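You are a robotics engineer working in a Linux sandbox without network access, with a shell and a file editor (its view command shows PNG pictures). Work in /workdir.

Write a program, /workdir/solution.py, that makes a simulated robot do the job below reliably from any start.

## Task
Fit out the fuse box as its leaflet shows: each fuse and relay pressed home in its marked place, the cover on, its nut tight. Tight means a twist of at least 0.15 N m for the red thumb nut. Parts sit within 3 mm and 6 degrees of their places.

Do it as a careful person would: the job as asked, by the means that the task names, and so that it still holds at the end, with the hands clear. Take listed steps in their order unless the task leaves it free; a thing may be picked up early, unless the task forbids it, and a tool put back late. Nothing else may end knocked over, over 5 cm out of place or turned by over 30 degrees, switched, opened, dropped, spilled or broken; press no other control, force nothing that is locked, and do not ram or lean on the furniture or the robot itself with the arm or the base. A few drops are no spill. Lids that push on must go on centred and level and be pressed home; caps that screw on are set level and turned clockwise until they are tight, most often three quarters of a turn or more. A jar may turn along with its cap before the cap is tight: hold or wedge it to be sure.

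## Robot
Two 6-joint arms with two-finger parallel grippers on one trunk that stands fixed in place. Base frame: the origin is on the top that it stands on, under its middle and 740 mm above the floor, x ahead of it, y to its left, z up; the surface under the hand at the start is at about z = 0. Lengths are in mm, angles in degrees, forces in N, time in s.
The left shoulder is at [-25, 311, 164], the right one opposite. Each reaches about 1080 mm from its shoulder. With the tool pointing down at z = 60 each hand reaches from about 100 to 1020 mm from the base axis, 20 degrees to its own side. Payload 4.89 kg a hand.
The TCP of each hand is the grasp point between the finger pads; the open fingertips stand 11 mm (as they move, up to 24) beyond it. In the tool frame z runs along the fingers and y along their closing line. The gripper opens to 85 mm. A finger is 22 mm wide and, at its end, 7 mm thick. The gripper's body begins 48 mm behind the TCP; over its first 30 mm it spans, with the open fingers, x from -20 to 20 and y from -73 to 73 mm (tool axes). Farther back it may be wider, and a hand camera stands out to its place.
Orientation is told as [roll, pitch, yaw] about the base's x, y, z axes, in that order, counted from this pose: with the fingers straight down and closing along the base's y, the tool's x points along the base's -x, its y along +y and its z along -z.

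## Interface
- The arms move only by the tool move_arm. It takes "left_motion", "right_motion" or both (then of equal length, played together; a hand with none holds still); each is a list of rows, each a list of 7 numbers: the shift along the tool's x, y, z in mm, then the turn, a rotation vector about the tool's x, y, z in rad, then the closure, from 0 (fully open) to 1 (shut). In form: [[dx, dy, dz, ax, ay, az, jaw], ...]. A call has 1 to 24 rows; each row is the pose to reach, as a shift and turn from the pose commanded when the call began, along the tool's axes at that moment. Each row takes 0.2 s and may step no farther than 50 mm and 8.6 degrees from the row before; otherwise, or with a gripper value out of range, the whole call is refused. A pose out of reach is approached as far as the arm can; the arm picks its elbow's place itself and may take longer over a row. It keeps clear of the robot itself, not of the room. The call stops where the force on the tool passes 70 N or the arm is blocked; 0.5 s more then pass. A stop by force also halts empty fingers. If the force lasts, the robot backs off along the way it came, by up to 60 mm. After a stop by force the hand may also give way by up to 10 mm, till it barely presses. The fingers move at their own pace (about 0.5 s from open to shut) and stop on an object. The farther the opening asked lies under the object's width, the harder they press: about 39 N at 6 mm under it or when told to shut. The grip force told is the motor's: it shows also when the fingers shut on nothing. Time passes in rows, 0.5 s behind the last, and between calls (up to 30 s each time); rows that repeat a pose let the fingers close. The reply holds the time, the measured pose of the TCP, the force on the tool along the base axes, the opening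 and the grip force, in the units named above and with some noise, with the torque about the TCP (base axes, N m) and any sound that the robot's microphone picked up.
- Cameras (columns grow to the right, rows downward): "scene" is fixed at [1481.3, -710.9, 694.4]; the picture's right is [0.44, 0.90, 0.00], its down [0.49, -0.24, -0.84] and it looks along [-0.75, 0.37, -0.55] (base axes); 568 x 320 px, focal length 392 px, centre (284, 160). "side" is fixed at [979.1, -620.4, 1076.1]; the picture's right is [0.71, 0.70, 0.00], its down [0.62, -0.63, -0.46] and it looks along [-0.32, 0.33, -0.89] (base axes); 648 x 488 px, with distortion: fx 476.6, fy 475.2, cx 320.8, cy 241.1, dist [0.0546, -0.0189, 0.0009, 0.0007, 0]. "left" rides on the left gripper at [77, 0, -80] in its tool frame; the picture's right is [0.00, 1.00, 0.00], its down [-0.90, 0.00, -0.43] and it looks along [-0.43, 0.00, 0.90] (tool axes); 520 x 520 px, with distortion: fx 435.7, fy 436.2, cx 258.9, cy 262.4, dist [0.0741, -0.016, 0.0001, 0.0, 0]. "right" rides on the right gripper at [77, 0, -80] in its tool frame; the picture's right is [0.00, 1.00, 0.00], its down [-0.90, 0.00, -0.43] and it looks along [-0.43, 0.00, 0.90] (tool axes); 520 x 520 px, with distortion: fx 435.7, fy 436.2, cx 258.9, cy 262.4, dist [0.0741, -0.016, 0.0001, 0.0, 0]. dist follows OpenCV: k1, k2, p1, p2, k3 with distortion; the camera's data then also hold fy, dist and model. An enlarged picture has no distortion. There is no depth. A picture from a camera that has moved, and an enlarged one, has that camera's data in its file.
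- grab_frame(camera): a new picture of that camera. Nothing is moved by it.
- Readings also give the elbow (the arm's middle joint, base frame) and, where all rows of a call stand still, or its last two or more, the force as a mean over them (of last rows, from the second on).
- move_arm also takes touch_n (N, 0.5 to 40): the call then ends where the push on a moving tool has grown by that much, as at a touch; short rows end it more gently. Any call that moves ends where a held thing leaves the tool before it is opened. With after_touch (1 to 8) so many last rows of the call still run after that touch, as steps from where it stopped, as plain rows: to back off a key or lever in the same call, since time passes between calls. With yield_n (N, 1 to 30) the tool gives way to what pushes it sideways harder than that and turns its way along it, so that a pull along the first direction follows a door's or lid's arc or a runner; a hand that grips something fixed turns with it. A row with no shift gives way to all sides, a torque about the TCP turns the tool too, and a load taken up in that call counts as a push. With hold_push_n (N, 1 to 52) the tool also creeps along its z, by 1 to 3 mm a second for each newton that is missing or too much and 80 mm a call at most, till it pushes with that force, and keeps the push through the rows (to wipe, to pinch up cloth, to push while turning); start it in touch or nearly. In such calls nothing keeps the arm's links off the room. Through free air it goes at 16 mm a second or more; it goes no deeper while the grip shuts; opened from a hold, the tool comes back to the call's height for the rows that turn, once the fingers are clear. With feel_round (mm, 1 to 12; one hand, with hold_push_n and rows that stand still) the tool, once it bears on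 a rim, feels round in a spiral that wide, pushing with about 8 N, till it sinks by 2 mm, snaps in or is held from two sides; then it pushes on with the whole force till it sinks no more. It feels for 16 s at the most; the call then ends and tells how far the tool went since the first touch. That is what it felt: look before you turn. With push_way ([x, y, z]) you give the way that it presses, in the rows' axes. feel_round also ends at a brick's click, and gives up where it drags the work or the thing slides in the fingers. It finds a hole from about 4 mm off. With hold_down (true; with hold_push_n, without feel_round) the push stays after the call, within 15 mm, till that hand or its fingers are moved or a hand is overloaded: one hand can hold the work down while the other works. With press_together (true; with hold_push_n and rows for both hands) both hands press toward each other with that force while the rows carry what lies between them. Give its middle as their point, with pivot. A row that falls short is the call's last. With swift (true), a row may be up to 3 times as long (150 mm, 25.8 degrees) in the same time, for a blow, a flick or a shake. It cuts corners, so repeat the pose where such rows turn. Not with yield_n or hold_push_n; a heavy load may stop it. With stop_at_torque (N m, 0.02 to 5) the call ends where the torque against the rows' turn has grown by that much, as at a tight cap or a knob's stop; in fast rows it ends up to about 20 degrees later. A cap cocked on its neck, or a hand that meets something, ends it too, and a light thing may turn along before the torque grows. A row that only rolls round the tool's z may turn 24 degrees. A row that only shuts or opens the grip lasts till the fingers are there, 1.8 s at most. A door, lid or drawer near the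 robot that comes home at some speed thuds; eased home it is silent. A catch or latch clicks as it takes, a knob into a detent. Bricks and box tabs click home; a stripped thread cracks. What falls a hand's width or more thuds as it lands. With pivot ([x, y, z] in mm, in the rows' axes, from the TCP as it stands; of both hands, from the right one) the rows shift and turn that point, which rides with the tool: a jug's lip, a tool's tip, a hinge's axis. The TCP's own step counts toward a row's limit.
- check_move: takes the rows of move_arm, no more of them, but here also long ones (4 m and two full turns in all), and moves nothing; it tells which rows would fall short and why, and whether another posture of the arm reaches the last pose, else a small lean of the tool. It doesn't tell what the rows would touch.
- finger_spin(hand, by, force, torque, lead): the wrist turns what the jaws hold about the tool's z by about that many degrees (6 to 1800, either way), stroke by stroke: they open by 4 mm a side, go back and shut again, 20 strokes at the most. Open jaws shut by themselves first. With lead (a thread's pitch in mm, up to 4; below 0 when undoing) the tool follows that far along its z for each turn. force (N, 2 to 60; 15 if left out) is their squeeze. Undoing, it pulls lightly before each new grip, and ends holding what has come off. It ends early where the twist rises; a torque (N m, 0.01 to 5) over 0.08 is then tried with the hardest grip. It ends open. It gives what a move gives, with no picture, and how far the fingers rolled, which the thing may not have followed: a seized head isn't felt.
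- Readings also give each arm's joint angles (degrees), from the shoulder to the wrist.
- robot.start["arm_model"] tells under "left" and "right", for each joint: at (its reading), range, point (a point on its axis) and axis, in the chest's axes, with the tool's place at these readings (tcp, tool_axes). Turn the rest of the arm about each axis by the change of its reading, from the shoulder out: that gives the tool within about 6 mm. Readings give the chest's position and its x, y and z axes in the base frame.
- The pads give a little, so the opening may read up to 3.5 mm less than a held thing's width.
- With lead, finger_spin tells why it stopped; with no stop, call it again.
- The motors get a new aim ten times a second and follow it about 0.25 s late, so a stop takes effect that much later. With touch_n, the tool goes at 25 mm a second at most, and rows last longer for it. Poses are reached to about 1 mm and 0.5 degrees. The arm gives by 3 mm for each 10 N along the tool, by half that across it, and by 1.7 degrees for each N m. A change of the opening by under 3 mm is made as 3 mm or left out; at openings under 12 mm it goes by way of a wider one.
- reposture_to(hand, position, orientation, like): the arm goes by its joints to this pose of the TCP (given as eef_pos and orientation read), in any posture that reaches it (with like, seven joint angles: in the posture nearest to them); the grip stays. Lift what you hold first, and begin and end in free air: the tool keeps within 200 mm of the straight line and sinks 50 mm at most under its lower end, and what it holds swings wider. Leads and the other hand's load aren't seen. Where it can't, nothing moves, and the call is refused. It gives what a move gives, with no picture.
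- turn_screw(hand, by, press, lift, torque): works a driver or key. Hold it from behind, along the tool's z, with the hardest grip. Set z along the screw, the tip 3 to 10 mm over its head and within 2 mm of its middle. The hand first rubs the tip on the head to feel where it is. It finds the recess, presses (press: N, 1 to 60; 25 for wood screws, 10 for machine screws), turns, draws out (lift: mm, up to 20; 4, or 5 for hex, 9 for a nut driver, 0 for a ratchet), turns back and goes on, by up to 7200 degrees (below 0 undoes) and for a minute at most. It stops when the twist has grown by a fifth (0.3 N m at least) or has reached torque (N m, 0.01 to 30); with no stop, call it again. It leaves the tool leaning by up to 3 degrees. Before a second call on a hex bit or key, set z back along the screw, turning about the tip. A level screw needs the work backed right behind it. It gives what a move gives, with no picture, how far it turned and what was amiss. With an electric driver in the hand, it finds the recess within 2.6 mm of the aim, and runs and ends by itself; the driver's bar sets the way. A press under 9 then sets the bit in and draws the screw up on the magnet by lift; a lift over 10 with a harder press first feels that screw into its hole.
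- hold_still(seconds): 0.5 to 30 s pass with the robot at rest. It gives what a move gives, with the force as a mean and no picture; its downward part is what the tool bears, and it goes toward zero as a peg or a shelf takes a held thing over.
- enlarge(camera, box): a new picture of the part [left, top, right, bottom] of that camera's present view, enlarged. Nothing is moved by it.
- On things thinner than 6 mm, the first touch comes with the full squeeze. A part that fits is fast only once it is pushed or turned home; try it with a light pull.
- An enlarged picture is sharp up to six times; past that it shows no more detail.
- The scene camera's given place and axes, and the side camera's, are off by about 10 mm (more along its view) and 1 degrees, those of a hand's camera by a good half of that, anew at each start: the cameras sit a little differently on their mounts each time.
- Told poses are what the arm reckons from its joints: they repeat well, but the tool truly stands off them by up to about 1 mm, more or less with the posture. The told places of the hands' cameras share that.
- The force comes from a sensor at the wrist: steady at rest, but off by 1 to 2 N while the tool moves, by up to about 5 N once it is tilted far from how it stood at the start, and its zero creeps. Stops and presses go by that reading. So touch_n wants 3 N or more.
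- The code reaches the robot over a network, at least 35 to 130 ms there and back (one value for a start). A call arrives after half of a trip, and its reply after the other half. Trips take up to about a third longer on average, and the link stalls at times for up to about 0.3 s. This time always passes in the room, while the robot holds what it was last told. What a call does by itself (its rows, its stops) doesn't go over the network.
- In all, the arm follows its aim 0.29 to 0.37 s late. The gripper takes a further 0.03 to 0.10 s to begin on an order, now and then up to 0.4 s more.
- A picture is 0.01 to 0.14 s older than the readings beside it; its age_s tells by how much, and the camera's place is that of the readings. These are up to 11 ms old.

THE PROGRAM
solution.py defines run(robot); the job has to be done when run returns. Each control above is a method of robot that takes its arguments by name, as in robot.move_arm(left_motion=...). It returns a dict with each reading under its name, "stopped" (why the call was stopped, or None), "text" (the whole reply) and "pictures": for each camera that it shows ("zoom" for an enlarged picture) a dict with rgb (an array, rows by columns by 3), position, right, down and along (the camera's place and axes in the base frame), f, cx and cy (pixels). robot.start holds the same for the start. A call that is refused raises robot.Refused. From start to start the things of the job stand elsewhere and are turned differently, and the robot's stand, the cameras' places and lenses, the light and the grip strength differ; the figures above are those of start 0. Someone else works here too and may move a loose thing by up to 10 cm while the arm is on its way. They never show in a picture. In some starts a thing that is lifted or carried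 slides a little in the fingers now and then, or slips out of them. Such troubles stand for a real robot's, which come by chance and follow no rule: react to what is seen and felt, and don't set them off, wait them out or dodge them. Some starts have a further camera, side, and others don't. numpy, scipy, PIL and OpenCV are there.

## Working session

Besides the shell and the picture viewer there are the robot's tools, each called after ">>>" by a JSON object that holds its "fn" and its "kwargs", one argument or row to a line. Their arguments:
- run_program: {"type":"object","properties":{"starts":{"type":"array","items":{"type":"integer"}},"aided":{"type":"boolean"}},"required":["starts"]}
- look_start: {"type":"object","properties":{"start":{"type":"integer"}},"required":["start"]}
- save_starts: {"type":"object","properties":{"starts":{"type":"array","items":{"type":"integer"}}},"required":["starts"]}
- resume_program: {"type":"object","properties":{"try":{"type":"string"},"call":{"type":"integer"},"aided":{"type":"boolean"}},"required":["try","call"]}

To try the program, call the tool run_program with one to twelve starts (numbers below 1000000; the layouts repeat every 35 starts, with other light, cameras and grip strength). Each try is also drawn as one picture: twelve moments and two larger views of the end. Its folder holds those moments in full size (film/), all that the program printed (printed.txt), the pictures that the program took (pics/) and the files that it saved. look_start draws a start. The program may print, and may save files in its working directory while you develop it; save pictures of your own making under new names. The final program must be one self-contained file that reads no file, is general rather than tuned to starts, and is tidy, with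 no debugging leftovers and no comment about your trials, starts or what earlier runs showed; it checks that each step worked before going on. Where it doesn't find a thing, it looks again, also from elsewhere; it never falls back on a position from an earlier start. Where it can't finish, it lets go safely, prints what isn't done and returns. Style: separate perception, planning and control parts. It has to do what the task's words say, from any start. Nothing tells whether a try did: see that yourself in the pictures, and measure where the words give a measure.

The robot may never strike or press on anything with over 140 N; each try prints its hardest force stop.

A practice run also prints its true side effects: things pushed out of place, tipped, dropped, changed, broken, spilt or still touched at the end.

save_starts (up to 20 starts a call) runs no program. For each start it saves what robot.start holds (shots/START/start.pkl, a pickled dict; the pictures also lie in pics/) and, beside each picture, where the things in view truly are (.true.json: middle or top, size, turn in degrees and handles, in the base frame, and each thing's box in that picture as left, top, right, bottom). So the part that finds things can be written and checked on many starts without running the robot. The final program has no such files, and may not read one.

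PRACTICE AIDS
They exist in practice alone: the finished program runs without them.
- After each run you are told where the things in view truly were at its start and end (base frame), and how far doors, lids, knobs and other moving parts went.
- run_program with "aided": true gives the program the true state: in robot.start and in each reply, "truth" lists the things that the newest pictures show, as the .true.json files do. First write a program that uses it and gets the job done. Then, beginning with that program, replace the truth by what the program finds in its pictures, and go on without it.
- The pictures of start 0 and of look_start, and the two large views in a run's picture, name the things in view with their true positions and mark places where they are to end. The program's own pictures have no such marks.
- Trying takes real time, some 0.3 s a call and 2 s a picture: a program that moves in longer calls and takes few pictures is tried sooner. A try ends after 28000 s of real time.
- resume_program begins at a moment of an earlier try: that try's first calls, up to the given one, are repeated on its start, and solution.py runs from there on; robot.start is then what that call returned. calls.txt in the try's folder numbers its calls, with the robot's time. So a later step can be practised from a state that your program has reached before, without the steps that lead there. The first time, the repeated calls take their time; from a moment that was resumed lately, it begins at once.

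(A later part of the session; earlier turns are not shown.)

```bash
cd /workdir && ls && wc -l src/*.py && cat dev/mode.py && cat dev/wrap.py && cat build.sh dev.sh
```

```text
build.sh
dev
dev.sh
last.sh
mont.py
pics
runs
shots
solution.py
src
start0
survey.py
survey.txt
tile.py
v
    90 src/a_geometry.py
   217 src/b_shapes.py
   149 src/c_camera.py
   187 src/d_fitting.py
   343 src/e_finding.py
    43 src/f_bench.py
   176 src/g_routes.py
   240 src/h_grasps.py
   144 src/i_control.py
   112 src/j_handling.py
   163 src/k_scout.py
   267 src/l_job.py
  2131 total
DROP={'cover':3,'thumb nut':3}; ONLY=['cover','thumb nut']; STEPS_A_PART=22


# ---------------- dev wrapper: logs calls, pictures and truth
import pickle, time, traceback, sys
np.set_printoptions(suppress=True,precision=1,linewidth=250)
LOG=[]; TR={}; OUT=open('trace.txt','w'); JOB=[None]; CUR=[None]; SUM=[]
TN={p.name:{'fuse':'large '+p.name,'relay':p.name,'cover':'clear fuse cover','nut':'red thumb nut'}[p.kind] for p in PARTS}
def say(*a): print(*a,file=OUT,flush=True)
def terr(part,F):
    t=TR.get(TN[part.name])
    if not t: return ''
    c=apply(F,np.array([[0,0,{'fuse':5,'relay':7.5,'nut':7.5,'cover':33.5}[part.kind]]]))[0]
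    yaw=np.degrees(np.arctan2(-F[1,2],-F[0,2])) if t['tilt']>30 else yaw_of(F); m=360 if t['tilt']>30 else 180
    return f"err {c-t['centre']} yaw {(yaw-t['yaw']+m/2)%m-m/2:.1f} tilt {angle_between(F[:3,2],Z):.1f}/{t['tilt']}"
class Spy:
    def __init__(s,r): s.r=r; s.start=r.start; s.Refused=r.Refused; s.n=0; s.inhand=None; s.note(r.start)
    def note(s,rep):
        hold=JOB[0] and JOB[0].arm.hold
        if not hold: s.inhand=None
        for t in rep.get('truth') or []:
            if 'yaw' not in t or 'centre' not in t: continue
            o=TR.get(t['name'])
            if hold and t['name']==TN[hold.part.name]:
                if 'right_eef_pos' not in rep: TR[t['name']]=t; continue
                c=apply(inv(tool_pose(rep['right_eef_pos'],rep['right_orientation'])),np.array([t['centre']],float))[0]
                if s.inhand is not None and norm(c-s.inhand)>2.8: say('      SLID #%d'%s.n,s.inhand,'->',c,'at',rep['right_eef_pos'],'t',rep['t'])
                if s.inhand is None or norm(c-s.inhand)>2.8: s.inhand=c
            elif o and 'vent' not in t['name'] and (norm(np.subtract(o['centre'],t['centre']))>2.5 or abs((o['yaw']-t['yaw']+180)%360-180)>(2 if t['name']!=TN.get(CUR[0]) else 10) and 'relay' not in t['name'] and 'nut' not in t['name']): say('      TRUTH #%d'%s.n,t['name'],o['centre'],o['yaw'],'->',t['centre'],t['yaw'],t['tilt'],'tcp',rep.get('right_eef_pos'),'t',rep.get('t'))
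            TR[t['name']]=t
    def __getattr__(s,k):
        def f(**kw):
            hold=JOB[0] and JOB[0].arm.hold
            if k=='move_arm' and hold and DROP.get(hold.part.name,0)>0 and set(kw)=={'right_motion'} and len(kw['right_motion'])>5 and RNG.random()<.7:
                DROP[hold.part.name]-=1; rows=np.array(kw['right_motion']); j=RNG.integers(1,len(rows)) if RNG.random()<.6 else len(rows)-1; rows=np.r_[rows,rows[[-1]*3]][:j+3][:24]; rows[j:,6]=1-(hold.width+25)/85.3
                s.r.move_arm(right_motion=rows.tolist()); rep=dict(s.r.move_arm(right_motion=[[0]*6+[1]]*4)); rep['stopped']='the held thing left the tool'; s.n+=2; say('    FORCED DROP',rep['right_eef_pos'],rep['right_orientation'],rep['right_finger_gap']); s.note(rep); return rep
            rep=getattr(s.r,k)(**kw); s.n+=1; s.note(rep)
            if k in ('grab_frame','enlarge'):
                a=JOB[0].arm; LOG.append(dict(n=s.n,pic=list(rep['pictures'].values())[0],tool=a.tool,gap=a.gap,load=[tuple(o) for o in a.load],truth=rep.get('truth'))); say('    #%d picture %d'%(s.n,len(LOG)-1))
            elif set(kw)-{'right_motion','touch_n'} or rep['stopped'] or rep.get('heard'):
                say('    #%d'%s.n,k[:6],{a:b for a,b in kw.items() if a not in('right_motion','left_motion','push_way','hand')},rep['right_eef_pos'],rep['right_orientation'],'F',rep['right_wrist_force'],'gap',rep['right_finger_gap'],(rep['stopped'] or '').split('hand): ')[-1][:(9 if 'changed by' in (rep['stopped'] or '') else 40)],*[b for a,b in rep.items() if a in('heard','the right tool went since the first touch','fingers rolled','stops so far')])
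            return rep
        return f
def hook(owner,name,after=None,before=None):
    g=owner[name] if isinstance(owner,dict) else getattr(owner,name)
    def f(*a,**k):
        if before: before(*a,**k)
        t=time.process_time(); r=g(*a,**k)
        if after: after(r,time.process_time()-t,*a,**k)
        return r
    if isinstance(owner,dict): owner[name]=f
    else: setattr(owner,name,f)
G=globals(); PN={p.name:p for p in PARTS}
def state():
    j=JOB[0]; b=j.bench; h=j.arm.hold; return dict(fixtures=dict(b.fixtures),scenery=[tuple(o) for o in b.scenery],outline=b.outline,places=dict(b.places),seated=[p.name for p in b.seated],error=j.arm.camera.error.copy(),white=j.arm.camera.white.copy(),hold=h and (h.part.name,h.tool,h.width),aim=j.arm.aim,n=j.arm.robot.n)
EV=[]
def ev(kind,**k): EV.append(dict(kind=kind,pic=len(LOG)-1,state=state(),truth=dict(TR),**k))
hook(G,'find_parts',lambda r,t,parts,views,bench,region:(ev('find',parts=[p.name for p in parts],nviews=len(views),region=region,result={n:tuple(s) for n,s in r.items()}),[say('  found',n,'%.2f'%s.rating,PN[n].shape.middle_at(s.frame),terr(PN[n],s.frame)) for n,s in r.items()],say('  find e%d %.0fs missing'%(len(EV)-1,t),[p.name for p in parts if p.name not in r])))
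hook(G,'refit_part',lambda r,t,part,frame,view,others:(ev('refit',part=part.name,frame=frame,result=r.frame,rating=r.rating),say('  refit e%d %.2f moved %.1f/%.1f'%(len(EV)-1,r.rating,*difference(frame@part.shape.body.frame,r.frame@part.shape.body.frame)),terr(part,r.frame))))
def fx(name):
    F=JOB[0].bench.fixtures[name]; T=TR.get('fuse '+name); return '%s %s %.2f %s'%(name,F[:2,3],yaw_of(F),T and (T['centre'][:2],T['yaw']))
hook(G,'slots_in_sight',lambda r,t,view,pattern,frame,solids:(lambda m:say('  slots due',r,'seen',m and (len(m.points),round(float(drift(m,frame)),1))))(match_pattern(view,pattern,frame)))
hook(Scout,'check',lambda r,t,s,n:(ev('check',fixture=n),say('  check e%d'%(len(EV)-1),r,fx(n)),r or SUM.append('check-'+n)))
hook(Scout,'locate',lambda r,t,s,n:(ev('locate',fixture=n,nviews=len(r)),say('  locate e%d %.0fs'%(len(EV)-1,t),len(r),fx(n))))
hook(G,'is_home',lambda r,t,part,seat,views,others:(say('  home',part.name,r,'%.2f'%Fit(part.shape,views,others).refine(seat,sliding(.5,1),1.2,.8).rating),r or SUM.append('review-'+part.name)))
hook(Scout,'follow_up',None,lambda s,part,views,region:(ev('follow',part=part.name,nviews=len(views),region=region),say('  follow_up e%d'%(len(EV)-1),len(views))))
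hook(Scout,'survey',lambda r,t,s:(ev('survey'),say('survey %.0fs cam'%t,s.arm.camera.error,fx('block'),fx('stand'),'scenery',[(o.frame[:2,3].round(),round(float(yaw_of(o.frame))),o.half[:2].round()) for o in s.bench.scenery if o.frame[2,3] in(.5,30)],[(k,v['centre'][:2],v['yaw']) for k,v in TR.items() if 'leaflet' in k])))
hook(Errand,'run',lambda r,t,e:say('  => %s %.0fs'%(e.part in e.bench.seated,t),TR.get(TN[e.part.name],{}).get('centre')),lambda e:(CUR.__setitem__(0,e.part.name),say('==',e.part.name)))
hook(Planner,'choose_grasp',lambda r,t,s,*a:(ev('grasp',part=s.part.name),say(' grasp e%d'%(len(EV)-1),r and ('lean %.0f'%angle_between((s.bench.places[s.part.name]@r.tool)[:3,2],-Z),r.tool[:3,3],round(float(r.width),1)),'%.1fs'%t)))
hook(Planner,'choose_slide',lambda r,t,s:(say(' slide',r and r[1],'%.1fs'%t),SUM.append('slide')))
hook(Planner,'choose_goal',lambda r,t,s,*a:(ev('goal',part=s.part.name),say(' goal e%d'%(len(EV)-1),r and (r.rank,r.place[:3,3]),'%.1fs'%t)))
hook(G,'touch_down',lambda r,t,arm,target,*a:say('  touch at %+.1f'%r,(arm.tool-target)[:2,3]))
hook(G,'plug_in',lambda r,t,arm,target:(say('  plugged',r,(arm.tool-target)[:3,3]),r or SUM.append('nosnap')))
for _n in ('close_cover','press_home','set_nut'): hook(G,_n,lambda r,t,arm,target,_n=_n:say('  '+_n,(arm.tool-target)[:3,3]))
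hook(Errand,'put_back',None,lambda e:(say('  PUT BACK'),SUM.append('putback')))
def _init(s,msg): Exception.__init__(s,msg); say('  !! SETBACK',msg); SUM.append((CUR[0] or '')[:3]+':'+msg.replace('it ','')[:18])
Setback.__init__=_init
DROP={}; ONLY=None; RNG=np.random.default_rng()
exec(open('/workdir/dev/mode.py').read())
def run(robot):
    spy=Spy(robot); JOB[0]=Job(spy)
    if ONLY: JOB[0].assemble=lambda:[(JOB[0].fit([PN[n]]),n=='cover' and (JOB[0].scout.review([LID]),JOB[0].fit([LID]))) for n in ONLY if n!='thumb nut' or LID in JOB[0].bench.seated]
    try: JOB[0].run()
    except Exception: say(traceback.format_exc()); print(traceback.format_exc()[-600:])
    say('calls',spy.n,'pictures',len(LOG),'cpu %.0f'%time.process_time()); say('SUM',SUM); print(' | '.join(SUM)[:300])
    pickle.dump(dict(log=LOG,events=EV),open('log.pkl','wb'))
#!/bin/bash
# joins src/*.py into one file: build.sh [out]
cd /workdir; python3 - "$@" <<'P'
import glob,sys
out=sys.argv[1] if len(sys.argv)>1 else 'dev/sol.py'
open(out,'w').write('\n\n'.join(open(f).read().strip('\n')+'\n' for f in sorted(glob.glob('src/*.py'))))
P
#!/bin/bash
cd /workdir; ./build.sh && cat dev/sol.py dev/wrap.py > solution.py && (cd /tmp && python3 -c "import sys; sys.path.insert(0,'/workdir'); import solution") && echo built
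```

```bash
cd /workdir && cat src/a_geometry.py src/b_shapes.py src/c_camera.py
```

```text
"""Fits out a fuse box: six fuses, two relays, the cover and its thumb nut.

The right arm does the work and its hand camera does the looking. Parts that
lie flat are stood up on the wooden stand, taken again from above and pressed
home. Every step starts from a fresh look, so a part that was moved, slid or
dropped is simply dealt with where it is now.

Sections: geometry, shapes, perception, planning, control, the job.
Lengths are in mm, angles in degrees, and poses are 4 x 4 matrices.
"""
import itertools
from collections import namedtuple
from functools import lru_cache

import cv2
import numpy as np
from numpy.linalg import inv, norm
from scipy.optimize import least_squares
from scipy.spatial import cKDTree
from scipy.spatial.transform import Rotation

# ======================================================================
# Geometry
# ======================================================================

X, Y, Z = np.eye(3)
DOWNWARD = np.diag([-1.0, 1.0, -1.0])     # the tool's axes at roll = pitch = yaw = 0


def unit(vector):
    return vector / norm(vector, axis=-1, keepdims=True)


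def turn(axis, angle=1.0):
    """Rotation matrix for `angle` degrees about `axis`."""
    return Rotation.from_rotvec(np.radians(angle) * np.asarray(axis, float)).as_matrix()


def pose(place=(0, 0, 0), axes=np.eye(3)):
    """One pose, or a stack of poses from stacks of places and axes."""
    place, axes = np.asarray(place, float), np.asarray(axes, float)
    result = np.zeros(np.broadcast_shapes(place.shape[:-1], axes.shape[:-2]) + (4, 4))
    result[..., :3, :3], result[..., :3, 3], result[..., 3, 3] = axes, place, 1
    return result


def flat_pose(x, y, yaw, z=0.0):
    return pose((x, y, z), turn(Z, yaw))


def tool_pose(place, roll_pitch_yaw):
    return pose(place, Rotation.from_euler("xyz", roll_pitch_yaw, degrees=True).as_matrix() @ DOWNWARD)


def raised(frame, height):
    return pose(height * Z) @ frame


def apply(frames, points):
    """Points (n, 3) carried by one pose or by a stack of poses."""
    return points @ np.swapaxes(frames[..., :3, :3], -1, -2) + frames[..., None, :3, 3]


def yaw_of(frame):
    return np.degrees(np.arctan2(frame[1, 0], frame[0, 0]))


def angle_between(a, b):
    return np.degrees(np.arccos(np.clip(np.sum(a * b, axis=-1), -1, 1)))


def difference(first, second):
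    """Distance and angle between two poses."""
    rotation = Rotation.from_matrix(first[:3, :3].T @ second[:3, :3])
    return norm(first[:3, 3] - second[:3, 3]), np.degrees(rotation.magnitude())


def lattice(*axes):
    """All combinations of the given values, one to a row."""
    return np.stack(np.meshgrid(*axes, indexing="ij"), -1).reshape(-1, len(axes)).astype(float)


def spread(low, high, step):
    """Evenly spaced values from low to high, at most `step` apart."""
    return np.linspace(low, high, int(np.ceil((high - low) / step - 1e-9)) + 1)


def piecewise(function, items, size):
    """Applies a function to a long array a piece at a time, to spare memory."""
    return np.concatenate([function(items[at:at + size]) for at in range(0, max(len(items), 1), size)])
# ======================================================================
# Shapes: what is known about the things of the job and about the hand
# ======================================================================

Solid = namedtuple("Solid", "frame half stuff round")


def box(x, y, z, stuff=None):
    """A box given by its three ranges."""
    ranges = np.array([x, y, z], float)
    return Solid(pose(ranges.mean(1)), np.ptp(ranges, axis=1) / 2, stuff, False)


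def drum(radius, z, stuff=None, x=0.0):
    """An upright cylinder."""
    return box((x - radius, x + radius), (-radius, radius), z, stuff)._replace(round=True)


def around(middle, size):
    return middle - size / 2, middle + size / 2


def cells(half, step):
    """Middles of the equal cells, at most `step` long, that fill -half..half."""
    count = max(1, int(np.ceil(2 * half / step)))
    return (np.arange(count) + 0.5) * 2 * half / count - half


def surface_samples(solid, step):
    """Rim samples (point and the two faces' normals) and face samples (point, normal) of a solid."""
    rims, faces = [], []
    if solid.round:
        for angle in cells(np.pi, step / solid.half[0]):
            out = np.array([np.cos(angle), np.sin(angle), 0])
            faces.append((0.99 * solid.half * out, out))
            for end in (Z, -Z):
                rims.append((solid.half * (out + end), out, end))
                faces.append((solid.half * (0.75 * out + end), end))
    else:
        for axis, first, second in ((X, Y, Z), (Y, Z, X), (Z, X, Y)):
            for a, b in itertools.product((first, -first), (second, -second)):
                if solid.half @ axis > 1.5:
                    rims += [(solid.half * (a + b) + s * axis, a, b) for s in cells(solid.half @ axis, step)]
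            if min(solid.half @ first, solid.half @ second) > 1.5:
                faces += [(solid.half * normal + s * first + t * second, normal) for normal in (axis, -axis)
                          for s in cells(solid.half @ first, 1.5 * step) for t in cells(solid.half @ second, 1.5 * step)]
    placed = [np.array(samples) @ solid.frame[:3, :3].T for samples in (rims, faces)]
    for samples in placed:
        samples[:, 0] += solid.frame[:3, 3]
    return placed


class Shape:
    """A rigid thing made of solids, its body first. Solids of a named stuff are looked for in pictures."""

    def __init__(self, solids, step):
        self.solids, self.body = solids, solids[0]
        self.stuffs = list(dict.fromkeys(solid.stuff for solid in solids if solid.stuff))
        rims, faces, rim_stuff, face_stuff = [], [], [], []
        for solid in solids:
            if solid.stuff:
                for samples, store, stuffs in zip(surface_samples(solid, step), (rims, faces), (rim_stuff, face_stuff)):
                    others = Solids([other for other in solids if other is not solid])
                    samples = samples[others.distance(samples[:, 0] + 0.3 * samples[:, 1:].sum(1)) > 0]
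                    store.append(samples)
                    stuffs += [self.stuffs.index(solid.stuff)] * len(samples)
        self.rims, self.faces = np.concatenate(rims).astype(np.float32), np.concatenate(faces).astype(np.float32)
        self.rim_stuff, self.face_stuff = np.array(rim_stuff), np.array(face_stuff)
        self.middle = self.body.frame[:3, 3]

    def at(self, frame):
        return carried(frame, self.solids)

    def stand_free(self, eyes):
        """For each eye (in the shape's frame) and each rim sample: that it isn't seen against the shape's own body."""
        free, lesser = np.ones((len(eyes), len(self.rims)), bool), Solids([self.body]).distance(self.rims[:, 0] + 0.3 * self.rims[:, 1:].sum(1)) > 0.45
        starts = np.repeat(eyes, lesser.sum(), axis=0)
        ends = 2 * np.tile(self.rims[lesser, 0], (len(eyes), 1)) - starts
        free[:, lesser] = Solids([self.body]).first_hit(starts, ends).reshape(len(eyes), -1) >= 1
        return free

    def middle_at(self, frame):
        return apply(frame, self.middle[None])[..., 0, :]


def carried(frame, solids):
    return [solid._replace(frame=frame @ solid.frame) for solid in solids]


class Solids:
    """Solids standing in the room, for questions of distance, sight and support."""

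    def __init__(self, solids):
        solids = list(solids) or [box((0, 1), (0, 1), (-1e5, 1 - 1e5))]
        self.inverse = inv(np.array([solid.frame for solid in solids]))
        self.half = np.array([solid.half for solid in solids])[:, None]
        self.round = np.array([solid.round for solid in solids])

    def distance(self, points):
        """Signed distance of each point to the nearest solid."""
        if len(points) > 4000:
            return piecewise(self.distance, points, 4000)
        local = apply(self.inverse, points)
        beyond = abs(local) - self.half
        beyond[self.round, :, 0] = norm(local[self.round, :, :2], axis=-1) - self.half[self.round, :, 0]
        beyond[self.round, :, 1] = -np.inf
        outside = np.sqrt(np.square(np.maximum(beyond, 0)).sum(-1))
        return (outside + np.minimum(beyond.max(-1), 0)).min(0)

    def first_hit(self, starts, ends, shrink=0.0):
        """Share of the way from start to end at which a solid is first met; 1 where none is."""
        if len(ends) > 4000:
            pairs = np.stack(np.broadcast_arrays(starts, ends), axis=1)
            return piecewise(lambda piece: self.first_hit(piece[:, 0], piece[:, 1], shrink), pairs, 4000)
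        start = apply(self.inverse, np.atleast_2d(starts))
        way = apply(self.inverse, ends) - start
        way[way == 0] = 1e-9
        half = np.maximum(self.half * np.where(self.round[:, None, None], (0.8, 0.8, 1), 1) - shrink, 0.05)
        low, high = (-half - start) / way, (half - start) / way
        entry, leave = np.minimum(low, high).max(-1), np.maximum(low, high).min(-1)
        return np.where((entry < leave) & (leave > 0) & (entry < 1), np.maximum(entry, 0), 1.0).min(0)

    def height(self, places):
        """Height of the highest solid over each place on the table."""
        feet = np.c_[places[:, :2], np.zeros(len(places))]
        return 400 * (1 - self.first_hit(feet + 400 * Z, feet))


def fuse_shape(colour):
    blades = [box(around(0, 1.6), around(y, 8), (-11.5, 0), "neutral") for y in (-8, 8)]
    number = box(around(0, 9.2), around(0, 13), (22, 22.4))
    return Shape([box(around(0, 9.2), around(0, 29), (0, 22), colour), number] + blades, 4.0)


def relay_shape(colour):
    blades = [box(around(x, 1.2), around(y, 6.3), (-10.5, 0), "neutral") for x in (-8.5, 8.5) for y in (-8, 8)]
    lettering = box(around(0, 25), around(0, 18), (26, 26.4))
    return Shape([box(around(0, 27.8), around(0, 27.8), (0, 26), colour), lettering] + blades, 4.0)


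def easel_shape():
    """A leaflet: a base plate, a board that leans back from its front edge, and the struts behind."""
    board = box(around(0, 420), (0, 306), (-3, 0), "neutral")
    board = board._replace(frame=pose((0, -96.5, 0), turn(X, 60)) @ board.frame)
    struts = [box(around(0, 300), (-20, 96), (1, 90)), box(around(0, 300), (10, 75), (90, 180))]
    return Shape([box(around(0, 420), around(0, 193), (0, 1), "neutral"), board] + struts, 20.0)


SHOULDER_TOP, DECK_TOP, COVER_TOP, KNOB_TOP, STUD_TOP = 15.0, 34.0, 68.0, 81.0, 93.0     # levels of the fuse box
STAND_TOP = 18.0
FUSE_X, FUSE_Y = 27.0 * (np.arange(6) - 2.5), -24.0
RELAY_X, RELAY_Y = (-40.0, 40.0), 22.0
BLADE_LENGTH, NUT_WIDTH, THREAD_PITCH = 12.0, 27.4, 1.0
NUT_TURNS = 6.0                   # from the thread's start down to the cover

BLOCK = Shape([box(around(0, 176), around(0, 88), (SHOULDER_TOP, DECK_TOP), "neutral"),
               box(around(0, 200), (-65, 55), (4, SHOULDER_TOP), "neutral"),
               box(around(0, 250), around(0, 150), (0, 4), "neutral"),
               box(around(0, 192), (-64, -46), (SHOULDER_TOP, SHOULDER_TOP + 0.2), "pale"),
               drum(3, (DECK_TOP, STUD_TOP))]
              + [drum(radius, (4, top), x=x) for x in (-114, 114) for radius, top in ((8, 22), (3, 32))], 10.0)
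STAND = Shape([box(around(0, 110), around(0, 244), (0, STAND_TOP), "wood")], 10.0)
COVER = Shape([drum(18, (53.5, 67), "dark"), box(around(0, 184), around(0, 96), (0, 53.5), "tinted")], 7.0)
KNOB = Shape([COVER.body], 5.0)
NUT = Shape([drum(NUT_WIDTH / 2, (4, 15), "red"), drum(8.2, (0, 4), "red"), drum(3, (-0.2, 15.2), "dark")], 3.0)
EASEL = easel_shape()
TABLE = box((-500, 2000), (-1500, 1500), (-100, 0))
FAR_SIDE = box((200, 2000), (0, 1500), (0, 280))      # the left arm's half of the bench, which the right one keeps out of

Pattern = namedtuple("Pattern", "points length width direction")
BLOCK_SLOTS = Pattern(np.array([(x, FUSE_Y + dy, DECK_TOP) for x in FUSE_X for dy in (-8, 8)]
                               + [(x + dx, RELAY_Y + dy, DECK_TOP) for x in RELAY_X
                                  for dx in (-8.5, 8.5) for dy in (-8, 8)]), 9.2, 2.4, 90.0)
STAND_SLOTS = Pattern(lattice([26.5], [-100, -60, -20, 20, 60, 100], [STAND_TOP]), 27.0, 3.8, 0.0)
STAND_POCKETS = lattice([-28], [-45, 45], [STAND_TOP])

# A part's frame: z from the blades' roots to the head, y along the width of the blades.
# Its seat is that frame when it is home, in the block's frame.
Part = namedtuple("Part", "name kind shape seat")
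FUSES = [Part(f"{name} fuse", "fuse", fuse_shape("pale" if name == "white" else name), pose((x, FUSE_Y, DECK_TOP)))
         for name, x in zip(("yellow", "green", "orange", "red", "blue", "white"), FUSE_X)]
RELAYS = [Part(f"{name} relay", "relay", relay_shape(stuff), pose((x, RELAY_Y, DECK_TOP)))
          for name, stuff, x in zip(("black", "grey"), ("dark", "pale"), RELAY_X)]
LID = Part("cover", "cover", COVER, pose((0, 0, SHOULDER_TOP)))
THUMB_NUT = Part("thumb nut", "nut", NUT, pose((0, 0, KNOB_TOP)))
PARTS = FUSES + RELAYS + [LID, THUMB_NUT]        # in the leaflet's order

# The ways in which each kind of part can rest on a flat top: its axes, and the height of its origin.
LYING, ON_EDGE, ON_HEAD = turn(Y, -90), turn(X, 90), turn(X, 180)
RESTS = {"fuse": [(turn(Y, -88.5), 4.4), (ON_EDGE, 14.5), (ON_HEAD, 22.0)],
         "relay": [(LYING, 14.0), (ON_EDGE, 14.0), (ON_HEAD, 26.0), (np.eye(3), 11.0)],
         "cover": [(np.eye(3), 0.0)],
         "nut": [(ON_EDGE, 13.7), (np.eye(3), 0.0), (ON_HEAD, 15.0)]}
# The poses in which it can stand in the stand's slots, and how far short of home it can stand on the block.
RACKS = {"fuse": pose(STAND_SLOTS.points, turn(Z, 90)), "relay": pose(STAND_POCKETS), "cover": [], "nut": []}
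PROUD = {"fuse": [0, 9], "relay": [0, 9], "cover": [0], "nut": [NUT_TURNS * THREAD_PITCH]}

FULL_GAP = 85.3
CAMERA_PLACE, CAMERA_AXIS = np.array([77.0, 0, -80]), np.array([-0.43, 0, 0.903])     # in the tool's frame
# The edges of one pad that this camera sees while the hand is wide open, by their ends in the tool's frame.
PAD_EDGES = np.array([[(-12.7, 43.0, -22.0), (-12.7, 43.0, 4.0)], [(-8.7, 41.7, 7.8), (5.3, 41.7, 7.8)],
                      [(9.3, 44.5, -22.0), (9.3, 44.5, 5.0)], [(9.3, 49.8, -22.0), (9.3, 49.8, 5.0)],
                      [(9.3, 43.7, 7.6), (9.3, 48.2, 7.6)], [(9.3, 44.7, -30.0), (9.3, 48.2, -30.0)]])


def fingertip(gap):
    """How far the fingertips stand beyond the TCP."""
    return float(np.interp(gap, [0, 13, 30, 43, 60, 85], [23.2, 23.5, 22.7, 21.3, 18.2, 10.5]))


def finger_solids(gap):
    """The fingers and their links in the tool's frame, as far as the hand camera can see them."""
    tip, solids = fingertip(gap), []
    for side in (-1, 1):
        for depth, width, near, far in ((7.5, 22, 0, 38), (10, 22, 4, 38), (12.2, 22, 8, 45), (31, 27, 42, 60)):
            solids.append(box(around(0, width), sorted(side * (gap / 2 + np.array([0, depth]))), (tip - far, tip - near)))
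    return solids
# ======================================================================
# Perception: pictures, slot patterns and the camera's calibration
# ======================================================================


class Camera:
    """What is learnt about the hand camera during a run."""

    def __init__(self):
        self.error = np.zeros(6)      # its true place on the mount: shift, then turn
        self.white = np.ones(3)       # its reading of a neutral grey

    @staticmethod
    def correction(error):
        return pose(error[:3], turn(error[3:]))


class View:
    """One picture of the hand camera, free of distortion."""

    def __init__(self, picture, tool, gap, camera, load=()):
        self.tool, self.camera = tool, camera
        self.hand = carried(tool, finger_solids(gap) + list(load))
        self.focal = np.array([picture["f"], picture.get("fy", picture["f"])], float)
        self.centre = np.array([picture["cx"], picture["cy"]], float) - 0.5
        self.rgb = np.ascontiguousarray(picture["rgb"])
        self.size = np.array(self.rgb.shape[1::-1])
        self.filled = np.ones(self.rgb.shape[:2], bool)
        if picture.get("dist") is not None:
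            matrix = np.array([[self.focal[0], 0, self.centre[0]], [0, self.focal[1], self.centre[1]], [0, 0, 1]])
            u, v = cv2.initUndistortRectifyMap(matrix, np.array(picture["dist"], float), None, matrix,
                                               self.rgb.shape[1::-1], cv2.CV_32FC1)
            self.rgb = cv2.remap(self.rgb, u, v, cv2.INTER_LINEAR, borderMode=cv2.BORDER_REPLICATE)
            self.filled = (u >= 0) & (v >= 0) & (u <= self.size[0] - 1) & (v <= self.size[1] - 1)
        axes = Rotation.from_matrix(np.array([picture[key] for key in ("right", "down", "along")], float).T)
        self.told = pose(picture["position"], axes.as_matrix())

    def pose(self, error=None):
        return self.told @ Camera.correction(self.camera.error if error is None else error)

    def project(self, points, error=None):
        frame = self.pose(error)
        local = (points - frame[:3, 3]) @ frame[:3, :3]
        return local[..., :2] / np.maximum(local[..., 2:], 1.0) * self.focal + self.centre

    def on_level(self, pixels, height):
        """Where the rays through the pixels meet the level plane at that height."""
        frame = self.pose()
        rays = np.c_[(pixels - self.centre) / self.focal, np.ones(len(pixels))] @ frame[:3, :3].T
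        return frame[:3, 3] + rays * (height - frame[2, 3]) / np.minimum(rays[:, 2:], -0.05)

    def scale(self, point=None):
        """Pixels per mm at a point, or at the table in the middle of the picture."""
        if point is None:
            point = self.on_level(self.size[None] / 2, 0.0)[0]
        frame = self.pose()
        return self.focal[0] / max((point - frame[:3, 3]) @ frame[:3, 2], 50.0)


def slot_marks(view, pattern):
    """Dark marks shaped like the pattern's slots: pixels, places on its level, directions."""
    grey = cv2.cvtColor(view.rgb, cv2.COLOR_RGB2GRAY).astype(np.float32)
    scale = view.scale()
    grey = cv2.GaussianBlur(grey, (0, 0), max(0.6, 0.25 * scale))
    reach = 2 * int(1.3 * pattern.width * scale + 2) + 1
    ground = cv2.morphologyEx(grey, cv2.MORPH_CLOSE, cv2.getStructuringElement(cv2.MORPH_ELLIPSE, (reach, reach)))
    dark = (ground - grey) / (ground + 4)
    count, labels, stats, _ = cv2.connectedComponentsWithStats((dark > 0.24).astype(np.uint8))
    marks = []
    for index in range(1, count):
        left, top, width, height, area = stats[index]
        if area < 8 or min(left, top, view.size[0] - left - width, view.size[1] - top - height) < 3:
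            continue
        window = np.s_[top:top + height, left:left + width]
        rows, columns = np.nonzero(labels[window] == index)
        weights = dark[window][rows, columns] - 0.2
        pixels = np.c_[columns + left, rows + top].astype(float)
        places = view.on_level(pixels, pattern.points[0, 2])[:, :2]
        variances, axes = np.linalg.eigh(np.cov(places.T, aweights=weights))
        across, along = np.sqrt(12 * np.maximum(variances, 0))
        if 0.5 < along / pattern.length < 1.3 and across < min(2 * pattern.width, 0.65 * along):
            marks.append([*np.average(pixels, 0, weights), *np.average(places, 0, weights),
                          np.degrees(np.arctan2(axes[1, 1], axes[0, 1]))])
    marks = np.array(marks).reshape(-1, 5)
    return marks[:, :2], marks[:, 2:4], marks[:, 4]


def align(model, seen):
    """The flat pose and the scale that best lay the model's points on the seen ones."""
    a, b = model[:, :2] @ (1, 1j), seen @ (1, 1j)
    factor = np.vdot(a - a.mean(), b - b.mean()) / norm(a - a.mean()) ** 2
    shift = b.mean() - factor * a.mean()
    return flat_pose(shift.real, shift.imag, np.angle(factor, deg=True)), abs(factor)


Match = namedtuple("Match", "view frame points pixels")


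def match_pattern(view, pattern, near=None):
    """The best laying of a slot pattern on a picture (close to `near`, if given), or None."""
    if len(pattern.points) < 3:
        return None
    pixels, places, directions = slot_marks(view, pattern)
    best = None
    for yaw in np.arange(0, 360, 2.0) if near is None else yaw_of(near) + np.array([0, -2, 2, -4, 4]):
        fitting = np.flatnonzero(abs((directions - yaw - pattern.direction + 90) % 180 - 90) < 18)
        if len(fitting) < 3:
            continue
        origins = (places[fitting, None] - apply(flat_pose(0, 0, yaw), pattern.points)[:, :2]).reshape(-1, 2)
        tree = cKDTree(origins)
        votes = tree.query_ball_point(origins, 5.0, return_length=True)
        if near is not None:
            votes[norm(origins - near[:2, 3], axis=1) > 9] = 0
        if votes.max() >= (3 if best is None else len(best[0]) + 1):
            marks, slots = np.divmod(tree.query_ball_point(origins[votes.argmax()], 5.0), len(pattern.points))
            best = fitting[marks], slots
    if best is None or len(set(best[1])) < 3:
        return None
    marks, slots = best
    for limit in (3.5, 2.5, 1.5):
        frame, scale = align(pattern.points[slots], places[marks])
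        misses, nearest = cKDTree(places).query(apply(frame, pattern.points * scale)[:, :2])
        slots = np.flatnonzero(misses < limit)
        marks = nearest[slots]
        if len(slots) < 3 or abs(scale - 1) > 0.1:
            return None
    return Match(view, frame, pattern.points[slots], pixels[marks])


def matches_near(views, pattern, frame, least):
    matches = [match_pattern(view, pattern, frame) for view in views]
    return [match for match in matches if match and len(match.points) >= least]


def calibrate(camera, matches, pads=None):
    """Fits the camera's mounting error to a pattern seen from several sides, and to the pads; gives the pattern's pose."""
    def miss(match, frame, error):
        return (match.view.project(apply(frame, match.points), error) - match.pixels).ravel()

    def misses(values):
        error, frame = values[:6], flat_pose(*values[6:])
        return np.concatenate([error[:3] / 30, error[3:] / 3, values[9:] / 2, miss(pads, pads.frame, error) if pads else []]
                              + [miss(match, frame, error) / match.view.scale() for match in matches])

    first = max(matches, key=lambda match: len(match.points)).frame
    start = np.r_[camera.error, first[:2, 3], yaw_of(first), 0]
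    values = least_squares(misses, start, loss="soft_l1", f_scale=0.3, x_scale="jac").x
    camera.error = values[:6]
    return flat_pose(*values[6:9])
```

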